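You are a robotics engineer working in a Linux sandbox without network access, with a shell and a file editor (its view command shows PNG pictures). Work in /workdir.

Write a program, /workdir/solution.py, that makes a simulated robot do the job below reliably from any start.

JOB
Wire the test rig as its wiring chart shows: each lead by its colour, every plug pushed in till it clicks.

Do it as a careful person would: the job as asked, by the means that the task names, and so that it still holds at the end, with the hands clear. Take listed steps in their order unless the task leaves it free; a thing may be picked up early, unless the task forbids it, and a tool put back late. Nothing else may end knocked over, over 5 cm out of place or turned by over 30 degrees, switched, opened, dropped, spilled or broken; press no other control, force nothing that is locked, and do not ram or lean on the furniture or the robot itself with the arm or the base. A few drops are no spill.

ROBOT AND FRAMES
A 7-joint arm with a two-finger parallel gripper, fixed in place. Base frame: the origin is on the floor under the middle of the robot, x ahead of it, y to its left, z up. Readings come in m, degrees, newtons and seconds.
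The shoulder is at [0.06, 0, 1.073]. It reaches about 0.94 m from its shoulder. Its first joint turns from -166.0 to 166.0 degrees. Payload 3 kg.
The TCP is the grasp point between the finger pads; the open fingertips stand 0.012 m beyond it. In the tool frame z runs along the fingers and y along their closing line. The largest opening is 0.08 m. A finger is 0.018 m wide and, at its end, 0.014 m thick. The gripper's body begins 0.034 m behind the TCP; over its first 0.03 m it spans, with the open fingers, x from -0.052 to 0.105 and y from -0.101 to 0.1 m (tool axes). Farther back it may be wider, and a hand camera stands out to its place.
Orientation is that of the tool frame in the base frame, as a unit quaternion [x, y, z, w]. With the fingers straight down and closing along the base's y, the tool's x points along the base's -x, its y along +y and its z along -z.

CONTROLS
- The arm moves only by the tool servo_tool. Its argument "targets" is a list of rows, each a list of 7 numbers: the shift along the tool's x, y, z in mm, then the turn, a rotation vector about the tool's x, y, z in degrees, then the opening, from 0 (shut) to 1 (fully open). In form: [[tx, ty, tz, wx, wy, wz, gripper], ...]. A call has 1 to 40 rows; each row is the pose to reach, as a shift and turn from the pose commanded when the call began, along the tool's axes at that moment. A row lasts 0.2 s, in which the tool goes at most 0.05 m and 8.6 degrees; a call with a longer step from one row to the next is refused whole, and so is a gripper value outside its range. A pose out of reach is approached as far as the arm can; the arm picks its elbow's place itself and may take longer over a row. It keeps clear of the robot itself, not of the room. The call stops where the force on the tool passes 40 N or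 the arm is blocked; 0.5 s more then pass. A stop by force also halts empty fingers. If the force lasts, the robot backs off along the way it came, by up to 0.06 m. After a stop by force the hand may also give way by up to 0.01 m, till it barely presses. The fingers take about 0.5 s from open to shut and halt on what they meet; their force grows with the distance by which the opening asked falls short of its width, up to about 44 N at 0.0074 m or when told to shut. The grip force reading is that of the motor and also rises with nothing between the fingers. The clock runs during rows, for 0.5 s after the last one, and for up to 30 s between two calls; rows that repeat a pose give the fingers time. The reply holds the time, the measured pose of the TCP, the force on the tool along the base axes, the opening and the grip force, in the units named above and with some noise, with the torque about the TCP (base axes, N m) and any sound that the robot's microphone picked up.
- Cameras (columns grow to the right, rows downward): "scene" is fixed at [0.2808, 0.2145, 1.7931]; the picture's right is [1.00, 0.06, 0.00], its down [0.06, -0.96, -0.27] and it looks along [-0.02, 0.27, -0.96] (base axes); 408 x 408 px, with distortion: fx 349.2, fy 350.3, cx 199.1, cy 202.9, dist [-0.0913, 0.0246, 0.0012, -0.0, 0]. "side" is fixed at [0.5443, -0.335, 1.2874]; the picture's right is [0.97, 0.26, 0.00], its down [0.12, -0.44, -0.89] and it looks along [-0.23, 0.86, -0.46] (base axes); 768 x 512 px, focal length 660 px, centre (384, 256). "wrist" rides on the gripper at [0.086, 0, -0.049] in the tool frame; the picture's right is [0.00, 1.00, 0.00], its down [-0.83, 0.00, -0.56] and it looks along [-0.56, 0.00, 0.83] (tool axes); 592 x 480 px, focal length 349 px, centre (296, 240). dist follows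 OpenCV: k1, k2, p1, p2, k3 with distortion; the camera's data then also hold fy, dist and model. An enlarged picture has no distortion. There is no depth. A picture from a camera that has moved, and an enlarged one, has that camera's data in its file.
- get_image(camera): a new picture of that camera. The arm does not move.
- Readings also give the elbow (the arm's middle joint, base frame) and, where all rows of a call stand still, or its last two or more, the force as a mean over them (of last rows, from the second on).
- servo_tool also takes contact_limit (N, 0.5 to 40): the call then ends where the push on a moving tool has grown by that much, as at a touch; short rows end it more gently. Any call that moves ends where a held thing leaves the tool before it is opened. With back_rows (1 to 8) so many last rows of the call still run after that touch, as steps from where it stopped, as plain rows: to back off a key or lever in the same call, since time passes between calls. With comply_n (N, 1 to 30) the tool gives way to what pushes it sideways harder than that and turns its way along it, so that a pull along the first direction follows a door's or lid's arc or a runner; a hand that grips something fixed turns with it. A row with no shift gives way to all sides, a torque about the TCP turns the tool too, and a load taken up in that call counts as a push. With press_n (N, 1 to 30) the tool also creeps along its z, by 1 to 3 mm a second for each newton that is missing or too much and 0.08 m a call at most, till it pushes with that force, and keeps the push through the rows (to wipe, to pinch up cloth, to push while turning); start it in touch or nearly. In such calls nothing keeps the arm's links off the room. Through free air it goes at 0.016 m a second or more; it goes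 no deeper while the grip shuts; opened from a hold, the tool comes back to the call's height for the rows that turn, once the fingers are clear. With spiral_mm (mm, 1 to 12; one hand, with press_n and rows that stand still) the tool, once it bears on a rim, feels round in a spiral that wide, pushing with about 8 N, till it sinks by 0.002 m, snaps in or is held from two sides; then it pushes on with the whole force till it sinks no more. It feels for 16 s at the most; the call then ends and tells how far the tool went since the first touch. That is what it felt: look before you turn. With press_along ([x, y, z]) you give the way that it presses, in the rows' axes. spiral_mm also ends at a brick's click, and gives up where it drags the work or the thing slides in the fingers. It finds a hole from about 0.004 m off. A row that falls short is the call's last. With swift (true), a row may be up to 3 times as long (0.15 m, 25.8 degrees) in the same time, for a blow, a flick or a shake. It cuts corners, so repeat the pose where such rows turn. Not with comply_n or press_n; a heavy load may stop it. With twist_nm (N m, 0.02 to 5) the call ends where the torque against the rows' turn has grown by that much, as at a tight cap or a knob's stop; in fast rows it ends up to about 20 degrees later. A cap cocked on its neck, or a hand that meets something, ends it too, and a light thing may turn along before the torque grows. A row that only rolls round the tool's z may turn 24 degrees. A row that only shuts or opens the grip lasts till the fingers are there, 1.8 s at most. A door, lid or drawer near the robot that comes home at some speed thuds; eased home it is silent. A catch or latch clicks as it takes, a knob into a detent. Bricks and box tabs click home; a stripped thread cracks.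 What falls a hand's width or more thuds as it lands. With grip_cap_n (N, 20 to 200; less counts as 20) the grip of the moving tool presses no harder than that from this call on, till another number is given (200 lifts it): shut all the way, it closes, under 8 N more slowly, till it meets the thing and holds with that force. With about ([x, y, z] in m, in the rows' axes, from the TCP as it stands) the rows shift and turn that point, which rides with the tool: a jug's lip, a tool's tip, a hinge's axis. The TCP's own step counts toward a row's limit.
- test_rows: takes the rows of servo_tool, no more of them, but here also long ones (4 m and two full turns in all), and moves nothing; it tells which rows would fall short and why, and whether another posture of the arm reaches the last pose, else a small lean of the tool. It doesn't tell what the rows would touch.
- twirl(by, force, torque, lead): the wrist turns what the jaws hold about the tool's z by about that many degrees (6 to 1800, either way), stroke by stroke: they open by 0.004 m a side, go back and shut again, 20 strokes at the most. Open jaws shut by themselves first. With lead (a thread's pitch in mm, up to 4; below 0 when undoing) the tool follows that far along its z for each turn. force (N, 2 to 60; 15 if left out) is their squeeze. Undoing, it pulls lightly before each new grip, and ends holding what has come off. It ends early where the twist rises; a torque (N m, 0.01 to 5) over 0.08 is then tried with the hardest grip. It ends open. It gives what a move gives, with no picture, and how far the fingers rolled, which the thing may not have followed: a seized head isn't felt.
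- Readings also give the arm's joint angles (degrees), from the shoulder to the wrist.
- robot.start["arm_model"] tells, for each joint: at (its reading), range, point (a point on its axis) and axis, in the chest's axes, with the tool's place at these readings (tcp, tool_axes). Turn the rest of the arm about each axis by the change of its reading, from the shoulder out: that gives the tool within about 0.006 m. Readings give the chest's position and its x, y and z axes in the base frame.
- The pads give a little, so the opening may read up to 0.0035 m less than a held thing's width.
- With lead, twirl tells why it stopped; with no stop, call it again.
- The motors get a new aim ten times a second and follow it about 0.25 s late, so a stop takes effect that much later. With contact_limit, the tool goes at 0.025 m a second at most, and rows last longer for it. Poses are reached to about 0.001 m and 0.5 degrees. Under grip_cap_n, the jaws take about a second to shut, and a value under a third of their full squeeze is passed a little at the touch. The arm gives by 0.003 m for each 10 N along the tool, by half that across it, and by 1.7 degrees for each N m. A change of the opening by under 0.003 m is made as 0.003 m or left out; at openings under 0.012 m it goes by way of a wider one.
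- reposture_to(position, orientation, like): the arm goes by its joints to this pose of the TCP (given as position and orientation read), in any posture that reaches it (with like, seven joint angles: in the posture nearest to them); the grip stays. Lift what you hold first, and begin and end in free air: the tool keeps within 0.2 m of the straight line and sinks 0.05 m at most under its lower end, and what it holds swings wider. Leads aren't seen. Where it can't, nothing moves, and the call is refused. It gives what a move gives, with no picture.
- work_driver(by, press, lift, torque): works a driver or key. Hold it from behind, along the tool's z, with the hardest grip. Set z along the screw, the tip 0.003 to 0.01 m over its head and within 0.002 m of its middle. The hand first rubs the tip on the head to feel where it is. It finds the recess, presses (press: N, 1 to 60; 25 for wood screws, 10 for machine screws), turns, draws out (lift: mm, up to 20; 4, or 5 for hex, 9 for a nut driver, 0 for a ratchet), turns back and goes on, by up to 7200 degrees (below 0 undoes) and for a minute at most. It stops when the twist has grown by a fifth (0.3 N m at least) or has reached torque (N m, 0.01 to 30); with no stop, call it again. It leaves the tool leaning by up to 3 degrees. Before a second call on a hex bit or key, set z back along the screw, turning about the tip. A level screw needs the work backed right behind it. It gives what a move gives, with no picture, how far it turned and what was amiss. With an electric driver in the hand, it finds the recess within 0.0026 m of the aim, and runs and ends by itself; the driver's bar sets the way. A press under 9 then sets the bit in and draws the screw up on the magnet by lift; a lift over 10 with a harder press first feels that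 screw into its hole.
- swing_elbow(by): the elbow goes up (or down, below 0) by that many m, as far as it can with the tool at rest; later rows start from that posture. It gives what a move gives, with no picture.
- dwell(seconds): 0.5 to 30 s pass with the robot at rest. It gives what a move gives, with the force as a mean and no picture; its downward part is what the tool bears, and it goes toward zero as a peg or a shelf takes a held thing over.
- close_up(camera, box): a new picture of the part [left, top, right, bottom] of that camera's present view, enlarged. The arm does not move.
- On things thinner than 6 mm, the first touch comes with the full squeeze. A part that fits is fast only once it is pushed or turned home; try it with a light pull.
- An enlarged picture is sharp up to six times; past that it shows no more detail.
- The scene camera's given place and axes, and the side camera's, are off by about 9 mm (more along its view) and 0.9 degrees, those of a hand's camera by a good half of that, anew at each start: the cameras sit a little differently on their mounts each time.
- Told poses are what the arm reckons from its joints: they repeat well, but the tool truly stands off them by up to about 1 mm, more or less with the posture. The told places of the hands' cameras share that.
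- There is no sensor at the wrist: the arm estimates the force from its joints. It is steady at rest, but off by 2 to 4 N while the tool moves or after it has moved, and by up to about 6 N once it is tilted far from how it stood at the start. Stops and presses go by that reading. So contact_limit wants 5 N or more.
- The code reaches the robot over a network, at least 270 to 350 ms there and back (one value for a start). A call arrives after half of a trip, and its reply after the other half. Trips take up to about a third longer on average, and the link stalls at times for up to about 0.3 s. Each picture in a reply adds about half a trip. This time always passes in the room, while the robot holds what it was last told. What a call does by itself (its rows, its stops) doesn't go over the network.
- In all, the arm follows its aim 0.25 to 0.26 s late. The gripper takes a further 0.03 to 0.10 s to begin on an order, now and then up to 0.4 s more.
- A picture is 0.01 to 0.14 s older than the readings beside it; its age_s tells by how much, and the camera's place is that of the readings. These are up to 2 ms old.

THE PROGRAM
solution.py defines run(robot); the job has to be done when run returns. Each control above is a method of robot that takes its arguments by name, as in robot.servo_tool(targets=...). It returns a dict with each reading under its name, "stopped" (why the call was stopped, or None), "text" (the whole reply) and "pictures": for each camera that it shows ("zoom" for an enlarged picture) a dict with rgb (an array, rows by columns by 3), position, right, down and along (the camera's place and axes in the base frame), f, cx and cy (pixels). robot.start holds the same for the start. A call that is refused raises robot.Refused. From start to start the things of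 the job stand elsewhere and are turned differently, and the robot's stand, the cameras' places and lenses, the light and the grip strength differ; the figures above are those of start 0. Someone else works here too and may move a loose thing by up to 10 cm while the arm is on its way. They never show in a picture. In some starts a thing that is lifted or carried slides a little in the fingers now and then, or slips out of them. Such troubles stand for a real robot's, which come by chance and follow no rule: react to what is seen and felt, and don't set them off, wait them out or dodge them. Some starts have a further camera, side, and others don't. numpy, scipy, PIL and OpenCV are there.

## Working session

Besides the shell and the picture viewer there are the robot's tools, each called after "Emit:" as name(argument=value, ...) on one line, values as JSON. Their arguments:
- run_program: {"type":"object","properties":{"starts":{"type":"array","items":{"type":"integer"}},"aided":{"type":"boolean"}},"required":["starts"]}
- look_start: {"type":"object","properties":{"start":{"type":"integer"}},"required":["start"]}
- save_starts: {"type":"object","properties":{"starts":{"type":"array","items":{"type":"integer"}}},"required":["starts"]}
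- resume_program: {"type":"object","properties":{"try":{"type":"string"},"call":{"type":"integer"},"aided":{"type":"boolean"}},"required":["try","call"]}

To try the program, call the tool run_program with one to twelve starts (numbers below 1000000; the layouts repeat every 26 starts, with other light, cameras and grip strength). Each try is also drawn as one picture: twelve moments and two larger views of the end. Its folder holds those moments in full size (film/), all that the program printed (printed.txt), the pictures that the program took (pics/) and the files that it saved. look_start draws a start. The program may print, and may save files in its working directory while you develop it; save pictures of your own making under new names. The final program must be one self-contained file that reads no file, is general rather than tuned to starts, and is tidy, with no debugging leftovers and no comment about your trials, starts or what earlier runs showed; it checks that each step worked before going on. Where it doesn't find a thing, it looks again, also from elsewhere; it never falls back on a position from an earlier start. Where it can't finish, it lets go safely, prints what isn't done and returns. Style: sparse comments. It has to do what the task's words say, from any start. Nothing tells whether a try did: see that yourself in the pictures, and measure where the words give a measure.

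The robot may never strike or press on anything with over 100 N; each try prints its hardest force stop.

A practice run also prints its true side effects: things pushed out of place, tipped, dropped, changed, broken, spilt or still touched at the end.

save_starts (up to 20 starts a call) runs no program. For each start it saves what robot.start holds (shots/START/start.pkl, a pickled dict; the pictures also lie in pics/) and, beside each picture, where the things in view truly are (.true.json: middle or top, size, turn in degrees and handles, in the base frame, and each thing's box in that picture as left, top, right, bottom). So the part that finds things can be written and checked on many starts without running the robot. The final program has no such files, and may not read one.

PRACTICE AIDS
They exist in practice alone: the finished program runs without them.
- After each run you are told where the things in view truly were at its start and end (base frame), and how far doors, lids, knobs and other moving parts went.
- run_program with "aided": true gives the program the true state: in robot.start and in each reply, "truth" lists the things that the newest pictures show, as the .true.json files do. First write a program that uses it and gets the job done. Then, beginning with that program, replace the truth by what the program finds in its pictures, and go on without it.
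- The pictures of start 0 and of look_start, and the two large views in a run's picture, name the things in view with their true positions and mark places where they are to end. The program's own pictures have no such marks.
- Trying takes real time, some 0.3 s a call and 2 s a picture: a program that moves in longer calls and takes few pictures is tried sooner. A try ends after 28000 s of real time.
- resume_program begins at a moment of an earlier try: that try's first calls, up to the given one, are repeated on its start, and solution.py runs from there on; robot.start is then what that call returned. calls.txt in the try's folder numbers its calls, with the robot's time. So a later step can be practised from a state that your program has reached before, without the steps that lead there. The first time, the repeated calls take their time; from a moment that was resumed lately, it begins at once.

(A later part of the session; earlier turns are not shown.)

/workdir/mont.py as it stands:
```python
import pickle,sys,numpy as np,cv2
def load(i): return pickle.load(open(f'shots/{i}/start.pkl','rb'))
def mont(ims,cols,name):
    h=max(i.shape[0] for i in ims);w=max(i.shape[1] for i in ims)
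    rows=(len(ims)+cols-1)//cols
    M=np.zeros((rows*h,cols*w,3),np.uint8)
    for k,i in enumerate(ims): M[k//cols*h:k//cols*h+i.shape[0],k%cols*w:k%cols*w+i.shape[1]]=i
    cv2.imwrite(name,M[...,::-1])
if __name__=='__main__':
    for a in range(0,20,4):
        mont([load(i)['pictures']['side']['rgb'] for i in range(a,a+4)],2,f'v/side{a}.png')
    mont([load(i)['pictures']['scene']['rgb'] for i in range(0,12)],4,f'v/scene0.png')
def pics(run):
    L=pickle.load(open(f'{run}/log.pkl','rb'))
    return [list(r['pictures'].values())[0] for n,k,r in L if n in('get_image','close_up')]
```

```bash
cd /workdir && cat src/10_head.py src/40_grasps.py
```

```text
"""Wires the test rig as its chart shows.

Once the rig is found, all places are in its frame: x along the row of sockets,
y into the sockets, z up, with the origin on the table under the first socket.
"""
import itertools
from collections import Counter
from dataclasses import dataclass, replace

import cv2
import numpy as np
from scipy import ndimage
from scipy.optimize import least_squares, minimize
from scipy.spatial.transform import Rotation

MM = 0.001
EX, EY, EZ = np.eye(3)

# The rig as it is built: sockets, outline, and the coloured parts on its top.
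SOCKETS = np.array([[x, 0, 42.4] for x in (0, 64, 128, 180, 232, 284, 336, 400, 464, 528, 580, 644)]) * MM
RIG_MIDDLE = 0.322
RIG_MARKS = [("yellow", (0, 31, 83), 24), ("blue", (64, 22, 66), 52), ("teal", (400, 20, 64), 44),
             ("yellow", (464, 31, 83), 24), ("yellow", (554, 22, 66), 84), ("purple", (644, 22, 66), 58)]
MARK_HUES = {"yellow": (46, 13, 0.55), "blue": (220, 14, 0.55), "teal": (170, 24, 0.3), "purple": (272, 26, 0.33)}

# Leads by colour: hue in degrees; its spread and the saturations from doubtful to sure; length of the pin.
HUES = {"red": 1, "orange": 22, "yellow": 46, "green": 130, "blue": 222}
VIVID = {"red": (10, 0.28, 0.5), "orange": (11, 0.28, 0.52), "yellow": (13, 0.26, 0.5),
         "green": (36, 0.22, 0.4), "blue": (20, 0.38, 0.54)}
PIN = {"red": 0.0095, "orange": 0.0095, "green": 0.0095, "blue": 0.0095, "yellow": 0.014, "white": 0.014}
BODY_HALF, BODY_RADIUS, LEAD_LENGTH = 0.014, 0.0065, 0.37

# The arm, and the hand in the tool's frame.
FULL_STRETCH, WRIST_BACK, WRIST_ASIDE = 0.719, 0.207, 0.088
WIDE = 0.08
FINGER = np.array([[x, y, z] for x in (-10, 10) for y, z in ((0, 12), (15, 12), (0, -25), (38, -25))]) * MM
CAMERA_AT = np.array([0.086, 0, -0.049])
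CAMERA_ALONG = np.array([-0.56, 0, 0.8285])


class Unfinished(Exception):
    """The job can't be carried on."""


def unit(v):
    return np.asarray(v, float) / np.linalg.norm(v)


def turn(axis, degrees):
    return Rotation.from_euler(axis, degrees, degrees=True).as_matrix()


def hand(yaw=0.0, tilt=0.0):
    """Tool axes: fingers down, the camera looking along yaw, the hand leaning back by tilt."""
    return turn("z", yaw) @ turn("x", tilt) @ np.array([-EY, -EX, -EZ]).T


def heading(axis):
    return float(np.degrees(np.arctan2(-axis[0], axis[1])))


def tilt_of(axes):
    return float(-np.degrees(np.arcsin(axes[2, 0])))


def hsv(rgb):
    return np.moveaxis(cv2.cvtColor(np.asarray(rgb, np.float32) / 255, cv2.COLOR_RGB2HSV), -1, 0)


def hue_gap(a, b):
    return np.abs((a - b + 180) % 360 - 180)


def colour_name(rgb, pale):
    hue, saturation, _ = hsv(np.reshape(rgb, (1, 1, 3))).ravel()
    return "white" if saturation < pale else min(HUES, key=lambda c: hue_gap(hue, HUES[c]))


@dataclass
class Frame:
    origin: np.ndarray
    yaw: float

    @property
    def axes(self):
        return turn("z", self.yaw)

    def outward(self, points):
        return self.origin + points @ self.axes.T

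    def then(self, step):
        return Frame(self.outward(np.asarray(step[:3])), self.yaw + step[3])


class View:
    """A picture with its camera, placed in a frame; mount is the camera's shift and turn on its mount."""

    def __init__(self, picture, frame, mount=np.zeros(6), fingers=()):
        self.picture, self.fingers = picture, list(fingers)
        self.rgb = np.ascontiguousarray(picture["rgb"], np.uint8)
        axes = frame.axes.T @ np.array([picture["right"], picture["down"], picture["along"]], float).T
        self.eye = (np.asarray(picture["position"]) - frame.origin) @ frame.axes + axes @ mount[:3]
        self.axes = axes @ Rotation.from_rotvec(mount[3:]).as_matrix()
        self.f = np.array([picture["f"], picture.get("fy", picture["f"])], float)
        self.centre = np.array([picture["cx"], picture["cy"]], float) - 0.5
        self.dist = np.asarray(picture.get("dist", np.zeros(5)), float)

    def project(self, points):
        c = (np.asarray(points) - self.eye) @ self.axes
        xy = c[..., :2] / np.maximum(c[..., 2:], 1e-3)
        if self.dist.any():
            r2 = np.minimum((xy ** 2).sum(-1, keepdims=True), 1.5)
            xy = xy * (1 + self.dist[0] * r2 + self.dist[1] * r2 ** 2)
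        return xy * self.f + self.centre

    def rays(self, pixels):
        lens = np.array([[self.f[0], 0, self.centre[0]], [0, self.f[1], self.centre[1]], [0, 0, 1]])
        xy = cv2.undistortPoints(np.asarray(pixels, float).reshape(-1, 1, 2), lens, self.dist)[:, 0]
        return np.c_[xy, np.ones(len(xy))] @ self.axes.T

    def sample(self, points, image=None):
        """The picture (or an image of its size) at a grid of places."""
        uv = self.project(points).astype(np.float32)
        return cv2.remap(self.rgb if image is None else image, uv[..., 0], uv[..., 1], cv2.INTER_LINEAR)

    def shows(self, points, margin=0):
        uv = self.project(points)
        return ((uv >= margin) & (uv <= np.array(self.rgb.shape[1::-1]) - 1 - margin)).all(-1)


def grid(origin, across, down, columns, rows):
    return origin + np.asarray(columns)[None, :, None] * across + np.asarray(rows)[:, None, None] * down


# ---------------------------------------------------------------- grasps

def slab(x, y, z):
    return grid(z * EZ, EX, EY, np.linspace(*x), np.linspace(*y)).reshape(-1, 3) * MM


HAND_UNDERSIDE = np.r_[slab((-21, 21, 5), (-102, 102, 25), -34), slab((68, 115, 5), (-14, 14, 4), -38),
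                       slab((-52, -28, 3), (-30, 30, 5), -58), slab((-32, 32, 3), (-104, 104, 9), -56),
                       slab((-10, 10, 3), (-46, 46, 12), -26), slab((-10, 10, 3), (-30, 30, 7), 3)]
LEAST_SLANT, MOST_SLANT = -5, 28  # of the hand to a plug that it is to push in


@dataclass
class Grasp:
    place: np.ndarray
    yaw: float
    tilt: float
    opening: float
    cost: float
    tow_to: tuple = None  # (place, yaw) of the hand, where the grasp only serves to draw the plug clear

    @property
    def axes(self):
        return hand(self.yaw, self.tilt)


def hand_fits(place, axes, seated):
    """Whether the hand keeps off the table, the rig and the plugs in it."""
    x, y, z = (place + HAND_UNDERSIDE @ axes.T).T
    height = np.select([y > 0.05, y > 0.004, y > -0.004, y > -0.008], [0.2, 0.09, 0.076, 0.015], 0.003)
    for k in seated:
        height = np.maximum(height, (np.abs(x - SOCKETS[k, 0]) < 0.008) * (y > -0.034) * 0.0495)
    return bool((z > height).all())


def grip_place(point, yaw, tilt, clearance=0.001):
    lowest = clearance + 0.012 * np.cos(np.radians(tilt)) + 0.009 * abs(np.sin(np.radians(tilt)))
    down = hand(yaw, tilt)[:, 2]
    return point + down * max(lowest - point[2], 0.003) / down[2]


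def plain_grasp_fits(plug, seated):
    return abs(plug.yaw) < 80 and hand_fits(grip_place(plug.place, plug.yaw, 14), hand(plug.yaw, 14), seated)


def crowding(plug, points):
    """From 0 to 1, how near these points of leads come to where the fingers would go."""
    aside, ahead, _ = np.abs((points - plug.place) @ turn("z", plug.yaw)).T
    gap = np.hypot(np.maximum(aside - 0.015, 0) * 0.8, np.maximum(ahead - 0.008, 0)).min(initial=1)
    return np.exp(-(gap / 0.015) ** 2)


def hanging(sockets):
    """Roughly where a lead hangs from one socket or between two."""
    a, x = np.linspace(0, np.pi, 80), SOCKETS[sockets, 0]
    out = np.sin(a) ** 0.8
    return np.c_[x.mean() + np.ptp(x) / 2 * np.cos(a), -0.038 - (0.144 - 0.25 * np.ptp(x)) * out, 0.042 - 0.04 * out]


def hindrance(plug, sockets):
    """How much a lead in these sockets would be in the way of taking the plug."""
    covered = crowding(plug, hanging(sockets))
    return covered + 0.6 * (not plain_grasp_fits(plug, sockets)) if plain_grasp_fits(plug, ()) else 3 * covered


def first_lead(plugs, lying, chart):
    """The colour to begin with, so that the leads get in each other's way as little as may be."""
    colours = sorted({p.colour for p in plugs})
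    cost = Counter()
    for first, later in itertools.permutations(colours, 2):
        cost[first, later] = 0.01 * (chart.index(first) < chart.index(later))
        for plug in plugs:
            if plug.colour == first:
                cost[first, later] += 1.5 * crowding(plug, lying[later])
            elif plug.colour == later:
                cost[first, later] += hindrance(plug, [k for k, c in enumerate(chart) if c == first])
    return min(itertools.permutations(colours), key=lambda o: sum(map(cost.get, itertools.combinations(o, 2))))[0]


def from_the_left(ends, points):
    """A lead's plugs in the order of their sockets that leaves no loop in it."""
    if len(ends) < 2 or not len(points):
        return ends
    right = np.cross((ends[0].place + ends[1].place) / 2 - points.mean(0), EZ)
    return sorted(ends, key=lambda plug: follow_cable(plug, points + 0.005 * EZ, 10)[-1][0] @ right)


def free_spots(plug, obstacles, seated, spare_reach):
    """(cost, plug) for places near by where the plug could lie and be easy to take."""
    spots = []
    for aside, y in itertools.product(np.arange(-0.09, 0.1, 0.015), np.arange(-0.06, -0.2, -0.015)):
        spot = Plug(plug.colour, np.array([plug.place[0] + aside, y, BODY_RADIUS]), 0.0)
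        if spare_reach(spot.place, hand(0, 12)) > 0.005 and plain_grasp_fits(spot, seated):
            spots.append((2 * crowding(spot, obstacles) + 5 * np.linalg.norm(spot.place - plug.place), spot))
    return sorted(spots, key=lambda s: s[0])


class Planner:
    """Weighs the ways of taking hold of a plug, or of its cable, among the leads round it."""

    def __init__(self, plug, sights, seated, spare_reach, tried):
        self.plug, self.seated, self.spare_reach, self.tried = plug, seated, spare_reach, tried
        points, own = clutter_round(plug, sights)
        self.trail = follow_cable(plug, points[own], 21)
        line = np.array([plug.outward(-0.018 * EY)] + [place for place, _ in self.trail])
        tail = own & (np.linalg.norm((points[:, None] - line) * [1, 1, 0.4], axis=2).min(1) < 0.0075)
        self.clutter, self.own = points[~tail], own[~tail]

    def hold(self, point, yaw, swing, tilt, clearance, lanes):
        """The best grasp of a point with the hand set so, over (opening, shift aside) lanes in mm; None if none."""
        yaw = (yaw + swing + 180) % 360 - 180
        narrowest = min(opening - 2 * abs(shift) for opening, shift in lanes) + 21 * np.tan(np.radians(abs(swing)))
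        clearance = max(clearance, point[2] - BODY_RADIUS - 0.001)
        place, axes = grip_place(point, yaw, tilt, clearance), hand(yaw, tilt)
        if not -80 < yaw < 150 or not hand_fits(place, axes, self.seated) or self.spare_reach(place, axes) < 0.004:
            return None
        ahead, aside, up = ((place - self.clutter) @ axes).T / MM
        weight = ramp(np.abs(ahead), 12, 8) * (self.clutter[:, 2] > clearance)
        on_cable, grasps = np.linalg.norm(point - self.plug.place) > BODY_HALF, []
        for opening, shift in lanes:
            opening = max(opening, narrowest + 2 * abs(shift))
            out = np.abs(aside - shift) - opening / 2
            under = weight @ ramp(out, 16, 12)
            brushed = (weight * (1 + 4 * self.own)) @ ramp(out - 1.3 * np.clip(up - 6, 0, 16), 17, 11)
            cost = min(under / 15, 3) + under / 150 + brushed / 200 + (abs(opening - lanes[0][0]) + abs(shift)) / 30
            cost += on_cable * min((weight * ~self.own) @ (out < 0) / 2, 5)
            at = place - shift * MM * axes[:, 1]
            cost += 2 * sum(np.linalg.norm(at - g.place) < 0.008 and hue_gap(yaw, g.yaw) < 20 for g in self.tried)
            grasps.append(Grasp(at, yaw, tilt, opening * MM, cost))
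        return min(grasps, key=lambda g: g.cost)

    def cheapest(self, options, lanes):
        best = None
        for cost, *setting in sorted(options, key=lambda o: o[0]):
            if best and cost >= best.cost:
                break
            grasp = self.hold(*setting, lanes)
            if grasp and (not best or grasp.cost + cost < best.cost):
                best = replace(grasp, cost=grasp.cost + cost)
        return best

    def snag(self, socket):
        """The cost of carrying the plug back against another lead that lies over its cable."""
        line = np.array([self.plug.outward(-0.015 * EY)] + [place for place, _ in self.trail[:6]])
        over = self.clutter[~self.own, None] - line
        crossed = ((np.linalg.norm(over[..., :2], axis=2) < 0.004) & (over[..., 2] > 0.003)).any(1).sum()
        return 4 * ramp(crossed, 2, 8) * ramp((self.plug.place - SOCKETS[socket]) @ self.plug.axes[:, 1], 0.02, 0.1)

    def direct(self, socket):
        """A grasp of the plug's body with which it can go into the socket."""
        plug, options = self.plug, []
        for tilt in (12, 17, 21, 6, 0, -8, -16):
            slant = tilt - plug.pitch
            at_socket = SOCKETS[socket] - 0.016 * EY - 0.008 * hand(0, slant)[:, 2]
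            if LEAST_SLANT + 3 < slant < MOST_SLANT - 3 and self.spare_reach(at_socket, hand(0, slant)) > 0.008:
                options += [(abs(swing) / 22 + abs(slant - 12) / 20 + abs(along + 2) / 14 + (clearance - 1) / 3,
                             plug.outward(along * MM * EY), plug.yaw, swing, tilt, clearance * MM)
                            for swing in (0, 10, -10, 20, -20, 30, -30, 40, -40) for along in (-2, -7, 3)
                            for clearance in ((1, 4.5) if tilt == 0 else (1,))]
        grasp = self.cheapest(options, ((26, 0), (18, 0), (22, -3), (22, 3), (32, -7), (32, 7)))
        return grasp and replace(grasp, cost=grasp.cost + self.snag(socket))

    def swings(self, grasp, length, spots):
        """(cost, place, yaw) for the hand to bring the plug to each spot, as if this length of cable were stiff."""
        plug = self.plug
        yaw = np.clip(grasp.yaw - plug.yaw, -80, 150)
        for cost, spot in spots:
            end = spot.place + turn("z", yaw - grasp.yaw) @ (grasp.place - plug.place)
            pull = np.linalg.norm(end - plug.place) - np.linalg.norm(grasp.place - plug.place)
            lag = 140 * max(length - 0.017, 0) * abs(spot.place[0] - plug.place[0])
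            yield cost + lag + 2 * ramp(length, 0.03, 0.06) * ramp(pull, 0.035, 0.01), end, yaw

    def hauls(self, grasp, length, bend, obstacles):
        """(cost, place, yaw) for the hand to draw this length of cable out straight, with the plug in its wake."""
        for x, y in itertools.product(grasp.place[0] + np.arange(-0.15, 0.16, 0.03), (-0.19, -0.22, -0.25)):
            end = np.array([x, y, BODY_RADIUS])
            along = unit((bend - end) * [1, 1, 0])
            spot = Plug(self.plug.colour, end + length * along, heading(along))
            cost = 2 * crowding(spot, obstacles) + 0.6 * (not plain_grasp_fits(spot, self.seated))
            short = max(length + 0.02 - np.linalg.norm(bend - end), 0)
            yield cost + 0.5 + 20 * short + 3 * np.linalg.norm(end - grasp.place), end, grasp.yaw

    def tow(self, obstacles, anchors):
        """A grasp of the plug or its cable, and where to draw it so that the plug lies clear."""
        plug, tows = self.plug, []
        obstacles = np.r_[obstacles, self.clutter[::4]]
        spots = [s for s in free_spots(plug, obstacles, self.seated, self.spare_reach)
                 if np.linalg.norm(s[1].place - plug.place) > 0.02][:40]
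        holds = [(plug.place, plug.yaw)] + self.trail[:-1]
        line = np.array([point for point, _ in holds])
        for n, (point, yaw) in enumerate(holds):
            options = [(abs(swing) / 50 + abs(tilt - 4) / 30 + n / 25, point, yaw + flip, swing, tilt, 0.0003)
                       for swing in (0, 20, -20, 40, -40) for flip in (0, 180) for tilt in (4, 12, 20, -10)]
            grasp = self.cheapest(options, ((16, 0), (10, 0), (16, 4), (16, -4)) if n else ((28, 0), (19, 0)))
            if not grasp:
                continue
            length = np.linalg.norm(np.diff(line[:n + 1], axis=0), axis=1).sum()
            moves = list(self.swings(grasp, length, spots)) if length < 0.11 else []
            moves += self.hauls(grasp, length, line[:n].mean(0), obstacles) if length > 0.05 else []
            for cost, end, last_yaw in moves:
                end[2] = grip_place(BODY_RADIUS * EZ, 0, grasp.tilt)[2]
                way = np.linspace(grasp.place, end, 8)[1:, None, :2]
                met = np.linalg.norm((obstacles[:, :2] - way) * [0.6, 1], axis=2).min(1, initial=1) < 0.012
                cost += 10 * np.maximum.accumulate(met).mean() * np.linalg.norm(end - grasp.place)
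                cost += sum(30 * max(np.linalg.norm(end - SOCKETS[k]) + length - LEAD_LENGTH, 0) for k in anchors)
                tows.append(replace(grasp, cost=grasp.cost + cost, tow_to=(end, last_yaw)))
        return next(filter(self.has_room, sorted(tows, key=lambda g: g.cost)), None)

    def has_room(self, tow):
        end, yaw = tow.tow_to
        return end[1] > -0.251 and self.spare_reach(end, hand(yaw, tow.tilt)) > 0 and all(
            hand_fits(tow.place + t * (end - tow.place), hand(tow.yaw + t * (yaw - tow.yaw), tow.tilt), self.seated)
            for t in (0.25, 0.5, 0.75, 1))
```

```bash
cd /workdir && cat src/50_arm.py
```

```text
# ---------------------------------------------------------------- arm

POSTURE_HEIGHT = 0.28


class Arm:
    """Moves and pictures in the current frame. Keeps track of the pose last commanded."""

    def __init__(self, robot):
        self.robot = robot
        self.frame = Frame(np.zeros(3), 0.0)
        self.mount = np.zeros(6)
        self.reply = robot.start
        self.sounds = set()
        self.aim = self.measured()
        self.opening = float(robot.start["grip_width"])
        self.shoulder = robot.start["chest position"] + np.array(robot.start["arm_model"]["point"][0])

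    def measured(self):
        return np.array(self.reply["position"], float), Rotation.from_quat(self.reply["orientation"])

    @property
    def place(self):
        return (self.measured()[0] - self.frame.origin) @ self.frame.axes

    @property
    def axes(self):
        return self.frame.axes.T @ self.measured()[1].as_matrix()

    @property
    def width(self):
        return float(self.reply["grip_width"])

    @property
    def force(self):
        return np.array(self.reply["ft_force"]) @ self.frame.axes

    def rotation(self, axes):
        return Rotation.from_matrix(self.frame.axes @ axes)

    def was_held_up(self):
        return "force" in str(self.reply["stopped"])

    def has_heard(self, sound):
        """Whether this sound came since that was last asked."""
        heard = sound in self.sounds
        self.sounds.discard(sound)
        return heard

    def listen(self, reply):
        heard = str(reply.get("heard")).replace("click", "snap")
        self.sounds.update(sound for sound in ("snap", "pop") if sound in heard)

    def note(self, reply, aim=None):
        self.reply = reply
        self.listen(reply)
        place, rotation = self.measured()
        if aim is not None and not reply["stopped"]:
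            off, twist = place - aim[0], (aim[1].inv() * rotation).as_rotvec()
            if np.linalg.norm(off) < 0.004 and np.linalg.norm(twist) < 0.03:
                place, rotation = aim[0] + 0.3 * off, aim[1] * Rotation.from_rotvec(0.3 * twist)
        self.aim = place, rotation

    def move(self, *poses, opening=None, step=0.035, hold=0, **options):
        """Goes through (place, axes) poses in straight lines; tells whether it came to the last."""
        if opening is not None:
            self.opening = opening
        path = [self.aim]
        for place, axes in poses:
            (a, ra), b = path[-1], self.frame.outward(np.asarray(place, float))
            twist = (ra.inv() * self.rotation(axes)).as_rotvec()
            count = int(max(np.linalg.norm(b - a) / step, np.degrees(np.linalg.norm(twist)) / 7.5)) + 1
            path += [(a + (b - a) * t, ra * Rotation.from_rotvec(twist * t)) for t in np.arange(1, count + 1) / count]
        path = path[1:] + path[-1:] * hold
        goal = path[-1]
        while path:
            part, path = path[:40], path[40:]
            start, back = self.aim[0], self.aim[1].inv()
            rows = [np.r_[back.apply(p - start) / MM, (back * r).as_rotvec(degrees=True),
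                          min(self.opening / WIDE, 1)].tolist() for p, r in part]
            self.note(self.robot.servo_tool(targets=rows, **options), part[-1])
            if self.reply["stopped"] or not self.is_at(part[-1]):
                break
        return self.is_at(goal)

    def is_at(self, pose):
        place, rotation = self.measured()
        return np.linalg.norm(place - pose[0]) < 0.004 and (rotation.inv() * pose[1]).magnitude() < 0.03

    def travel(self, place, axes, **options):
        """A move through free air. Where it takes another posture, the arm changes to that high over the table."""
        if self.was_held_up():
            options["contact_limit"] = 15
        if self.move((place, axes), **options) or self.was_held_up():
            return not self.was_held_up()
        here, there = ([*p[:2], max(p[2], POSTURE_HEIGHT)] for p in (self.place, place))
        self.move((here, self.axes))
        try:
            self.note(self.robot.reposture_to(position=self.frame.outward(np.array(there)).tolist(),
                                              orientation=self.rotation(axes).as_quat().tolist()))
        except self.robot.Refused:
            return False
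        return self.move((place, axes))

    def grip(self, opening):
        self.move(opening=opening, hold=2)
        self.aim = self.measured()

    def nudge(self, shift, **options):
        """Shifts the pose commanded, so that a push that is on stays on."""
        place, rotation = self.aim
        self.move(((place - self.frame.origin) @ self.frame.axes + shift, self.frame.axes.T @ rotation.as_matrix()),
                  **options)

    def press(self, direction, force, **options):
        self.move(hold=6, press_n=force, press_along=(direction @ self.axes).tolist(), **options)
        self.aim = self.measured()

    def spare_reach(self, place, axes):
        """How far the arm is from its full stretch at this pose."""
        along = self.frame.axes @ axes[:, 2]
        wrist = self.frame.outward(place) - WRIST_BACK * along - self.shoulder
        aside = np.linalg.norm(np.cross(wrist, along)) - WRIST_ASIDE
        return FULL_STRETCH - np.hypot(wrist @ along, aside)

    def look(self, camera="wrist", box=None):
        reply = self.robot.get_image(camera=camera) if box is None else self.robot.close_up(camera=camera, box=box)
        self.listen(reply)
        picture = reply["pictures"][camera if box is None else "zoom"]
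        if camera != "wrist":
            return View(picture, self.frame)
        fingers = [self.place + ((FINGER + self.width / 2 * EY) * [1, side, 1]) @ self.axes.T for side in (-1, 1)]
        return View(picture, self.frame, self.mount, fingers)

    def box_round(self, place, width):
        """The part of the hand camera's picture round a place."""
        start = self.robot.start
        offset = Rotation.from_quat(start["orientation"]).apply((place - self.place) @ self.axes)
        view = View(start["pictures"]["wrist"], Frame(np.array(start["position"]), 0.0), self.mount)
        size = np.array(view.rgb.shape[1::-1])
        half = size * width / size[0] / 2
        middle = np.clip(view.project(offset), half, size - half)
        return np.r_[middle - half, middle + half].round().astype(int).tolist()

    def look_at(self, target, distance, yaw=0.0, tilt=0.0, zoom=None):
        """A picture centred on the target; the hand leans back further where the arm wouldn't reach."""
        for lean in np.arange(tilt, 50, 3):
            axes = hand(yaw, lean)
            place = np.asarray(target) - axes @ (CAMERA_ALONG * distance + CAMERA_AT)
            if self.spare_reach(place, axes) > 0.015:
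                break
        self.travel(place, axes, opening=WIDE)
        return self.look(box=zoom and self.box_round(target, zoom))
```

```bash
cd /workdir && sed -n 1,330p src/60_job.py
```

```text
# ---------------------------------------------------------------- the job

RING_VIEWS = ((0.09, 0.22, 35, 15), (0.13, 0.2, -15, 18), (0.30, 0.2, 0, -10),  # x, distance, yaw, tilt
              (0.36, 0.22, 35, 15), (0.52, 0.22, -35, 15), (0.58, 0.2, 15, 18))
ALL_SOCKETS = range(len(SOCKETS))
NO_POINTS = np.zeros((0, 3))
CARRY_HEIGHT, CLEAR_HEIGHT = 0.072, 0.11
FREE_HEIGHT = 0.2  # no lead that hangs between two sockets reaches so high
PATIENCE = 5  # failed goes at a lead before the others have their turn


def stand_off(socket, tilt):
    """The hand's pose before a socket, with the socket in sight just over the held plug."""
    return [SOCKETS[socket, 0], -0.064, np.interp(tilt, [-5, 12, 28], [0.068, 0.0485, 0.04])], hand(0, tilt)


class Job:
    def __init__(self, robot):
        self.arm = Arm(robot)
        self.chart = None
        self.seated = set()
        self.failures = Counter()  # by colour and by socket
        self.tows = Counter()  # in a row, by socket
        self.tried = []
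        self.lying = dict.fromkeys(PIN, NO_POINTS)
        self.entry = None  # where the fingers last went down among the leads

    def spot_rig(self):
        """Takes the rig's rough frame from whichever camera shows it, with the hand moved aside if none does."""
        arm = self.arm
        place, axes = arm.place, arm.axes
        cameras = [c for c in ("scene", "wrist", "side") if c in arm.robot.start["pictures"]]
        for swing in (0, -20, -35, 10, 35):
            if swing:
                aside = turn("z", swing)
                arm.move((arm.shoulder + aside @ (place - arm.shoulder) + 0.05 * EZ, aside @ axes))
            for camera in cameras[:None if swing else 2]:
                view = arm.look(camera) if swing else View(arm.robot.start["pictures"][camera], arm.frame)
                pose = find_rig(view)
                if pose is not None:
                    frame = arm.frame.then(pose)
                    x, y, z = (arm.shoulder - frame.origin) @ frame.axes
                    if -0.3 < x < 0.95 and -0.9 < y < -0.35 and 0.15 < z < 0.5:
                        arm.frame = frame
                        return True
        return False

    def face_rig(self):
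        arm = self.arm
        for distance, yaw in ((0.5, 0), (0.56, 10), (0.6, -10)):
            pose = find_rig(arm.look_at([RIG_MIDDLE, 0, 0.042], distance, yaw, 3))
            if pose is not None:
                arm.frame = arm.frame.then(pose)
                return
        raise Unfinished("the hand's camera doesn't show the rig")

    def measure_rig(self):
        """Refines the rig's frame, and how the hand's camera sits on its mount."""
        arm = self.arm
        for further in (0, 0.02, 0.04):
            views = [arm.look_at([x, 0, 0.042], distance + further, yaw, tilt) for x, distance, yaw, tilt in RING_VIEWS]
            sightings = [(view.picture, find_rings(view, 0.02)) for view in views]
            if sum(len(rings) >= 2 for _, rings in sightings) >= 4:
                frame, mount, miss = adjust(sightings, arm.frame)
                if miss < 2.5:
                    arm.frame, arm.mount = frame, mount
                    arm.frame, arm.mount, _ = adjust(sightings, frame, self.feel_table())
                    return
        raise Unfinished("the sockets weren't found")

    def feel_table(self):
        """The table's height in the base frame, from light touches on bare spots; None if it wasn't felt."""
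        arm, axes, heights = self.arm, hand(0, 4), []
        for x in (RIG_MIDDLE + 0.12, RIG_MIDDLE - 0.12):
            spot = Sight(arm.look_at([x, -0.11, 0], 0.28, 0, -12)).bare_spot([x, -0.14, 0])
            touch = grip_place(spot, 0, 4, 0)
            if arm.move(([*touch[:2], CLEAR_HEIGHT], axes), (touch + 0.02 * EZ, axes), opening=0.002):
                if arm.move((touch + 0.009 * EZ, axes), step=0.002, contact_limit=6):
                    arm.move((touch - 0.01 * EZ, axes), step=0.0004, contact_limit=5)
                if arm.reply["stopped"] and abs(arm.place[2] - touch[2]) < 0.008:
                    heights.append(arm.frame.origin[2] + arm.place[2] - touch[2])
            self.let_go()
        return min(heights, default=None)

    def study_chart(self):
        for aside, height, tilt in ((0, 0.36, 28), (0.08, 0.38, 26), (-0.08, 0.38, 26), (0, 0.44, 18), (0, 0.33, 34)):
            self.arm.travel([RIG_MIDDLE + aside, -0.06, height], hand(0, tilt))
            chart = read_chart(self.arm.look())
            if chart:
                return chart
        raise Unfinished("the chart can't be read")

    def open_sockets(self, colour=None):
        return [k for k, c in enumerate(self.chart) if k not in self.seated and colour in (c, None)]

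    def filled_sockets(self, colour):
        return [k for k in self.seated if self.chart[k] == colour]

    def survey(self, colours):
        """The loose plugs of these leads. Notes where each lead lies."""
        wanted = {c: len(self.open_sockets(c)) for c in colours}
        row = SOCKETS[[c in colours for c in self.chart], 0]
        low, high, middle = row[0], row[-1], (row[0] + row[-1]) / 2
        stops = [(middle, 0, -12)] if high - low < 0.3 else [(high - 0.11, 0, -12), (low + 0.12, 0, -12)]
        stops += [(middle + 0.08, 20, -22), (middle - 0.08, -20, 4), (high + 0.08, 0, -20), (low - 0.06, 20, -20)]
        plugs, self.lying = [], dict.fromkeys(PIN, NO_POINTS)
        for x, yaw, tilt in stops:
            sight = Sight(self.arm.look_at([x, -0.09, 0], 0.35, yaw, tilt), self.seated)
            for colour in PIN:
                self.lying[colour] = np.r_[self.lying[colour], sight.places[sight.lead(colour)][::3]]
            seen, plugs = plugs + find_plugs(sight, colours), []
            for plug in sorted(seen, key=lambda p: -p.score):
                same = [p for p in plugs if p.colour == plug.colour]
                if len(same) < wanted[plug.colour] and all(np.linalg.norm(p.place - plug.place) > 0.011 for p in plugs):
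                    plugs.append(plug)
            if sum(p.score > 0.8 for p in plugs) == sum(wanted.values()):
                break
        return plugs

    def next_plug(self):
        """A plug and its socket: the other end of a lead that is begun, else the first end of the best lead."""
        left = Counter(self.chart[k] for k in self.open_sockets())
        rank = {c: (self.failures[c] // PATIENCE, count) for c, count in left.items()}
        colours = [c for c in left if rank[c] == min(rank.values())]
        if self.failures[colours[0]] >= 3 * PATIENCE:
            raise Unfinished("some plugs couldn't be found, taken or pushed home")
        plugs = self.survey(colours)
        if not plugs:
            self.failures.update(3 * colours)
            return None, None
        colour = first_lead(plugs, self.lying, self.chart)
        ends = from_the_left([p for p in plugs if p.colour == colour], self.lying[colour])
        sockets = self.open_sockets(colour)
        if len(ends) == 1:
            return ends[0], min(sockets, key=lambda k: abs(SOCKETS[k, 0] - ends[0].place[0]))

        def cost(i):
            plug, other = ends[i], ends[1 - i]
            way = np.abs(plug.place - SOCKETS[sockets[i]]) @ [8, 4, 0]
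            ease = plain_grasp_fits(plug, self.seated) + 2 * plug.score
            return way + self.failures[sockets[i]] + hindrance(other, [sockets[i]]) - ease

        i = min((0, 1), key=cost)
        return ends[i], sockets[i]

    def obstacles(self, colour):
        """Points of all that hangs from the rig, and of the other leads on the table."""
        points = [NO_POINTS]
        for other in set(self.chart):
            sockets = self.filled_sockets(other)
            if sockets:
                points.append(hanging(sockets))
            if len(sockets) < 2 and other != colour:
                points.append(self.lying[other])
        return np.concatenate(points)

    def plan(self, plug, socket, sights):
        planner = Planner(plug, sights, self.seated, self.arm.spare_reach, self.tried)
        direct, toll = planner.direct(socket), 0.7 + self.tows[socket]
        if direct and direct.cost < toll + 0.3:
            return direct
        tow = planner.tow(self.obstacles(plug.colour), self.filled_sockets(plug.colour))
        return tow if tow and (not direct or toll + 0.7 * tow.cost < direct.cost) else direct

    def size_up(self, plug, socket):
        """Looks at the plug from close by, and from further aside till a grasp shows. Gives plug, grasp and sights."""
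        aside, sights = (0.055 + 0.015 * (self.failures[socket] % 3)) * plug.axes[:, 0], []
        for side in (-1, 1, -1.8, 1.8):
            target = np.minimum(plug.outward(-0.01 * EY), [1, -0.05, 1]) + side * aside
            sights.append(Sight(self.arm.look_at(np.minimum(target, [1, -0.03, 1]), 0.19, 0, -12), self.seated))
            placed = len(sights) > 1 and place_plug(plug, sights)
            grasp = placed and self.plan(placed, socket, sights)
            if grasp:
                return placed, grasp, sights
        return plug, None, sights

    def approach(self, plug, socket):
        """Goes over the plug and looks once more. Gives the plug as it lies, and a grasp if there is one."""
        plug, first, sights = self.size_up(plug, socket)
        if not first or not self.hover(first):
            return plug, None
        sights.append(Sight(self.arm.look(), self.seated))
        if not lies_still(plug, sights[-1]):
            return plug, None
        plug = refine_plug(plug, sights)
        grasp = self.plan(plug, socket, sights)
        if grasp and abs(grasp.yaw - first.yaw) > 25 and not self.hover(grasp):
            return plug, None
        return plug, grasp

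    def hover(self, grasp):
        arm, place = self.arm, [*grasp.place[:2], CLEAR_HEIGHT]
        yaw = heading(-arm.axes[:, 0])
        if abs(grasp.yaw - yaw) > 160:
            arm.move((place, hand((grasp.yaw + yaw) / 2, grasp.tilt)))
        if arm.travel(place, grasp.axes):
            return True
        self.tried.append(grasp)
        return False

    def take(self, grasp):
        """Lowers the fingers and shuts them; tells whether they hold anything."""
        arm, axes, self.entry = self.arm, grasp.axes, grasp
        if not arm.move((grasp.place - 0.06 * axes[:, 2], axes), opening=grasp.opening, hold=2):
            return False
        arm.move((grasp.place - 0.03 * axes[:, 2], axes), step=0.012)
        for short, step in ((0.016, 0.005), (0.003, 0.002), (0, 0.0005)):
            if not arm.reply["stopped"]:
                arm.move((grasp.place - short * axes[:, 2], axes), step=step, contact_limit=6)
        if arm.place[2] > grasp.place[2] + 0.0035:
            return False
        arm.grip(0)
        return self.holds_anything()

    def holds_anything(self):
        return self.arm.opening == 0 and self.arm.width > 0.001

    def holds_plug(self):
        return 0.0108 < self.arm.width < 0.0138

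    def let_go(self):
        """Opens the fingers and lifts them gently. If a lead is caught on them, they give way and slip it off."""
        arm = self.arm
        if arm.opening == 0:
            arm.grip(max(arm.width + 0.01, 0.022 if arm.place[2] > 0.035 else 0.028))
        for aside in (0, 0, 0.04, -0.08, 0.1, -0.12, 0.06, 0):
            top = arm.place - max(FREE_HEIGHT - arm.place[2], 0) * arm.axes[:, 2]
            top[1] = min(top[1], max(arm.place[1] - 0.02, -0.04))
            arm.move((top, arm.axes), contact_limit=8)
            if not arm.was_held_up():
                return
            pull = arm.force * [1, 1, 0]
            way = 0.04 * pull / max(np.linalg.norm(pull), 4) + aside * arm.axes[:, 1]
            for shift in (-0.012 * EZ, way / 2, way / 2):
                if hand_fits(arm.place + shift - 0.012 * EZ, arm.axes, self.seated):
                    arm.nudge(shift, contact_limit=10)

    def held_plug(self, colour, offset, slant):
        """Where a plug is that has this place in the tool's frame and this slant to it."""
        axes = self.arm.axes
        return Plug(colour, self.arm.place + axes @ offset, heading(-axes[:, 0]), tilt_of(axes) - slant)

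    def lay_down(self, colour=None):
        """Brings whatever the fingers hold down to a free place, or back to where it lay if a lead holds it up."""
        arm = self.arm
        if self.holds_anything() and not arm.was_held_up():
            here, tilt = arm.place, np.clip(tilt_of(arm.axes), 0, 18)
            spots = free_spots(Plug(colour, here, 0.0), self.obstacles(colour), self.seated, arm.spare_reach)
            spot = spots[0][1].place if spots else [here[0], -0.16]
            arm.move((np.minimum(here, [1, -0.06, 1]), arm.axes), ([*spot[:2], max(here[2], 0.02)], hand(0, tilt)),
                     ([*spot[:2], 0.018], hand(0, tilt)), contact_limit=6)
        if self.holds_anything() and arm.was_held_up() and arm.place[2] > 0.035:
            over = np.array([*self.entry.place[:2], CARRY_HEIGHT])
            arm.nudge(0.008 * unit(over - arm.place), step=0.003)
            arm.move(([*arm.place[:2], CARRY_HEIGHT], arm.axes), (over, self.entry.axes), contact_limit=9)
            arm.move(([*arm.place[:2], 0.018], arm.axes), contact_limit=6)

    def carry(self, socket, slant):
        """Draws the pin out from under whatever hangs over it, and brings the plug over the leads to its socket."""
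        arm, axes = self.arm, self.arm.axes
        back = arm.place + 0.004 * EZ + 0.022 * unit(axes[:, 0] * [1, 1, 0])
        back[1] = min(back[1], arm.place[1], -0.07)
        if not arm.move((arm.place + 0.003 * EZ, axes), (back, axes), contact_limit=6):
            back = arm.place + 0.003 * unit(arm.place - back)
        up, over = ([*back[:2], CARRY_HEIGHT], axes), ([SOCKETS[socket, 0], -0.072, CARRY_HEIGHT], hand(0, slant))
        return self.holds_plug() and arm.move(up, over, stand_off(socket, slant), contact_limit=9) and self.holds_plug()

    def push_home(self, home, pin):
        """Pushes ever harder till the plug clicks, then on to its stop. A pin on the rim first feels for its hole."""
        arm = self.arm

        def entered():
            return arm.place[1] > home[1] - pin + 0.0018

        def wants_more():
            return "snap" not in arm.sounds and self.holds_plug()

        if wants_more() and not entered():
            arm.press(EY, 12, spiral_mm=4)
        if wants_more():
            arm.press(EY, 14)
        for force in (20, 26, 30):
            if wants_more() and entered():
                arm.press(EY, force)
        if wants_more() and entered():
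            arm.nudge(0.001 * EY, step=0.0003, hold=3)
        clicked = arm.has_heard("snap")
        if clicked and self.holds_plug():
            arm.press(EY, 24)
        return clicked

    def draw_out(self, socket):
        arm = self.arm
        arm.nudge(-0.026 * EY, step=0.002)
        return arm.move(stand_off(socket, tilt_of(arm.axes)), step=0.01) and self.holds_plug()

    def insert(self, socket, offset, slant):
        """Sights the held plug against its socket and pushes it in."""
        arm, colour = self.arm, self.chart[socket]
        pin = PIN[colour]
        for _ in range(3):
            view = arm.look(box=arm.box_round(arm.place + 0.002 * arm.axes[:, 2], 200))
            plug = fit_held(self.held_plug(colour, offset, slant), view, socket)
            if plug.score > FAINTLY_SEEN:
                offset, slant = (plug.place - arm.place) @ arm.axes, tilt_of(arm.axes) - plug.pitch
            if plug.colour != colour or not LEAST_SLANT < slant < MOST_SLANT or offset[0] > 0.0045:
                return False
            shift, score = ring_shift(view, SOCKETS[socket])
            axes = hand(0, slant)
            home = SOCKETS[socket] + shift * (score > 0.5) - BODY_HALF * EY - axes @ offset
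            arm.sounds.discard("snap")
            if arm.move((home - (pin + 0.016) * EY, axes), (home - (pin + 0.004) * EY, axes), contact_limit=7):
                arm.move((home - (pin - 0.005) * EY, axes), step=0.001, contact_limit=11)
                if self.push_home(home, pin):
                    return True
            if not self.draw_out(socket):
                return False
        return False

    def connect(self, plug, socket):
        """One go at getting a plug into its socket, or into a better place; tells whether that went as planned."""
        arm = self.arm
        plug, grasp = self.approach(plug, socket)
        if not grasp:
            return False
        self.tows[socket] = self.tows[socket] + 1 if grasp.tow_to else 0
        if not self.take(grasp) or not (grasp.tow_to or self.holds_plug()):
            self.tried.append(grasp)
            return False
        if grasp.tow_to:
```

```bash
cd /workdir && sed -n 330,425p src/60_job.py; cat dev_tail.py; cat lib.py
```

```text
        if grasp.tow_to:
            end, axes = grasp.tow_to[0], hand(grasp.tow_to[1], grasp.tilt)
            if not arm.move((arm.place + 0.005 * EZ, arm.axes), (end + 0.005 * EZ, axes), (end + 0.001 * EZ, axes),
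                            contact_limit=7):
                self.tried.append(grasp)
            return self.tows[socket] < 4
        offset, slant = (plug.place - arm.place) @ arm.axes * [1, 0, 1], grasp.tilt - plug.pitch
        if self.carry(socket, slant) and self.insert(socket, offset, slant):
            self.seated.add(socket)
            return True
        self.tried.append(grasp)
        self.lay_down(plug.colour)
        return False

    def reseat(self, socket, plug):
        """Takes a plug that stands in its socket and pushes it to its stop; a loose one is set in anew."""
        arm, axes = self.arm, hand(0, 18)
        grasp = Grasp(plug.outward(-0.003 * EY) - 0.006 * axes[:, 2], 0, 18, 0.032, 0)
        if self.hover(grasp) and self.take(grasp):
            offset = (plug.place - arm.place) @ axes * [1, 0, 1]
            if socket in self.seated:
                for force in (12, 24):
                    if self.holds_plug():
                        arm.press(EY, force)
            elif self.draw_out(socket) and self.insert(socket, offset, grasp.tilt - plug.pitch):
                self.seated.add(socket)
            else:
                self.lay_down(plug.colour)
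        self.let_go()

    def inspect(self, sockets, press_all=False):
        """Looks at the sockets, counts as seated only what still is, and pushes home what stands loose."""
        for group in np.array_split(sockets, (len(sockets) + 2) // 3):
            middle, seen = SOCKETS[group].mean(0) - 0.02 * EY, {}
            expected = self.seated.intersection(group.tolist())
            for yaw, tilt in ((0, 14), (18, 6), (-18, 20)):
                view = self.arm.look_at(middle, 0.22, yaw, tilt, zoom=290)
                for k in group.tolist():
                    plug = seat_of(k, view)
                    least = FAINTLY_SEEN if plug.colour == self.chart[k] else CLEARLY_SEEN
                    if plug.score > max(least, seen[k].score if k in seen else 0):
                        seen[k] = plug
                gone = {k for k in expected if k not in seen or not is_home(seen[k])}
                if not gone and all(seen[k].score > CLEARLY_SEEN for k in expected):
                    break
            self.seated -= gone
            self.failures.update(self.chart[k] for k in gone)
            for k, plug in seen.items():
                if press_all or k not in self.seated:
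                    self.reseat(k, plug)

    def fill_sockets(self):
        while self.open_sockets():
            plug, socket = self.next_plug()
            went_well = plug and self.connect(plug, socket)
            self.let_go()
            if plug and not went_well:
                self.failures.update([plug.colour, socket])
                self.inspect([socket])
            if self.arm.has_heard("pop") or not plug:
                self.inspect(ALL_SOCKETS)

    def wire(self):
        self.face_rig()
        self.chart = self.study_chart()
        self.measure_rig()
        while self.open_sockets():
            self.fill_sockets()
            self.inspect(ALL_SOCKETS, press_all=True)  # a tug on a lead can ease its plug out without a sound
            self.inspect(ALL_SOCKETS)

    def withdraw(self):
        self.lay_down()
        self.let_go()
        self.arm.look_at([RIG_MIDDLE, -0.05, 0.02], 0.44, 0, -5)

    def undone(self):
        if not self.chart:
            return "no lead is plugged in"
        return "open sockets, from the left: " + ", ".join(f"{k + 1} ({self.chart[k]})" for k in self.open_sockets())


def run(robot):
    job = Job(robot)
    if not job.spot_rig():
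        print("Not done: the rig wasn't found;", job.undone())
        return
    try:
        job.wire()
    except (Unfinished, robot.Refused) as reason:
        print(f"Not done: {reason};", job.undone())
    job.withdraw()


import pickle as _pk, sys as _sys, time as _time, traceback as _tb
_run = run
_ev = []
_txt = open('trace.txt', 'w')
def _p(*a):
    print(*a, file=_txt, flush=True)
class _Rec:
    def __init__(s, robot):
        s.r = robot; s.start = robot.start; s.Refused = robot.Refused; s.n = 0
    def __getattr__(s, name):
        def call(**kw):
            s.n += 1
            try:
                s.last = getattr(s.r, name)(**kw); return s.last
            except s.Refused as e:
                _p('REFUSED', name, e); raise
        return call
def _short(x):
    if isinstance(x, Plug): return f'<{x.colour} {(x.place*1000).round(1).tolist()} yaw {x.yaw:.1f} pitch {x.pitch:.1f} s {x.score:.2f}>'
    if isinstance(x, Grasp): return f'<G {(x.place*1000).round(1).tolist()} yaw {x.yaw:.0f} tilt {x.tilt} open {x.opening*1000:.0f} {"TOW "+_short(x.tow_to) if x.tow_to else ""} cost {x.cost:.2f}>'
    if isinstance(x, (tuple, list)): return '(' + ', '.join(_short(i) for i in x) + ')'
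    if isinstance(x, dict): return '{}'
    if isinstance(x, np.ndarray): return str((x*1000).round(1).tolist()) if x.size < 7 else f'arr{x.shape}'
    if isinstance(x, Sight): return f'v{x.view._id}'
    if isinstance(x, View): return f'v{getattr(x,"_id",None)}'
    if isinstance(x, float): return f'{x:.4g}'
    if isinstance(x, (Job, Arm)) or callable(x): return ''
    return str(x)
def _plain(x):
    if isinstance(x, (Plug, Grasp)): return (type(x).__name__, dict(vars(x)))
    if isinstance(x, Sight): return ('view', x.view._id)
    if isinstance(x, View): return ('view', getattr(x, '_id', None))
    if isinstance(x, (tuple, list, set)): return [_plain(i) for i in x]
    if isinstance(x, (Job, Arm, dict)) or callable(x): return None
    return x
_views = []
_fails = []
def _wrap(owner, name):
    f = owner[name] if isinstance(owner, dict) else getattr(owner, name)
    def g(*a, **k):
        n = _rec.n
        r = f(*a, **k)
        if name == 'ring_shift' and len(a) > 2: return r
        _p(f'[{n}-{_rec.n}] {name}', _short(a), '->', _short(r)); _ev.append((name, n, _plain(a), _plain(r)))
        if name == 'connect' and not r: _fails.append(f'{a[1].colour[0]}{a[2]}@{n}')
        return r
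    if isinstance(owner, dict): owner[name] = g
    else: setattr(owner, name, g)
for _n in ('place_plug', 'plan_grasp', 'lies_still', 'fit_held', 'ring_shift', 'seat_of', 'plan_pull'):
    if _n in globals(): _wrap(globals(), _n)
for _n in list(vars(Job)):
    if _n[0] != '_' and _n not in ('open_sockets', 'filled_sockets', 'size_up', 'let_go', 'spot_rig', 'obstacles', 'holds_plug', 'holds_anything', 'hover', 'undone', 'held_plug'): _wrap(Job, _n)
_look = Arm.look
def _look2(self, camera='wrist', box=None):
    v = _look(self, camera, box); v._id = len(_views)
    pic = dict(v.picture); pic['rgb'] = cv2.imencode('.png', v.rgb)[1]
    _views.append(dict(picture=pic, origin=self.frame.origin, yaw=self.frame.yaw, mount=self.mount * (camera == 'wrist'), fingers=v.fingers,
                       place=self.place, axes=self.axes, width=self.width, call=_rec.n, box=box, seated=set(_job.seated), truth=_rec.last.get('truth')))
    return v
Arm.look = _look2
_note = Arm.note
def _note2(self, reply, *a, **k):
    _note(self, reply, *a, **k)
    f = _sys._getframe(1)
    while f.f_code.co_name in ('move', 'travel', 'grip', 'hover'): f = f.f_back
    if f.f_code.co_name != 'look_at' or reply['stopped'] or reply.get('heard'):
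        extra = [l for l in reply['text'].split('\n') if l.split(':')[0] not in reply and not l.startswith('truth')]
        _p(f'   {_rec.n} t{reply["time"]:.0f} {f.f_code.co_name}', (self.place*1000).round(1).tolist(), 'F', (np.array(reply.get('mean force', reply['ft_force'])) @ self.frame.axes).round(1).tolist(), 'w', round(self.width*1000, 1), reply.get('heard') or '', (reply['stopped'] or '')[:50], *[e[:300] for e in extra])
Arm.note = _note2
_init = Job.__init__
def _init2(self, robot):
    global _job
    _job = self; _init(self, robot)
Job.__init__ = _init2
def run(robot):
    global _rec
    _rec = _Rec(robot); t = _time.time()
    try:
        _run(_rec)
    except Exception:
        print(_tb.format_exc()[-700:])
    finally:
        print('seated', len(_job.seated), 'tows', dict(+_job.tows), 'fails', *_fails, 'cpu', round(_time.process_time()), 'real', round(_time.time() - t))
        _pk.dump(dict(views=_views, ev=_ev), open('log.pkl', 'wb'))
import glob,re,time,pickle
exec(''.join(open(f).read() for f in sorted(glob.glob('/workdir/src/[1234]*.py'))))
from mont import *
from numpy import array
def old_views(run):
    line=[l for l in open(run+'/printed.txt') if l.startswith('Frame')][-1]
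    F=eval(line[:line.index(')) [')+2]);m=np.array(line[line.index(')) [')+4:].split(']')[0].split(),float)
    return [View(p,F,m) for p in pics(run)]
class Log:
    def __init__(s,run):
        s.run=run;d=pickle.load(open(run+'/log.pkl','rb'));s.V=d['views'];s.ev=d['ev']
    def view(s,i):
        d=s.V[i];p=dict(d['picture']);p['rgb']=cv2.imdecode(p['rgb'],1)
        return View(p,Frame(d['origin'],d['yaw']),d['mount'],d['fingers'])
    def sight(s,i): return Sight(s.view(i),s.V[i]['seated'])
    def im(s,i): return np.ascontiguousarray(s.view(i).rgb[::-1,::-1])
def label(im,t):
    im=np.ascontiguousarray(im);cv2.putText(im,str(t),(4,16),0,0.55,(0,0,0),3);cv2.putText(im,str(t),(4,16),0,0.55,(255,255,0),1);return im
def small(im,f): return cv2.resize(im,None,fx=f,fy=f,interpolation=cv2.INTER_AREA)
```

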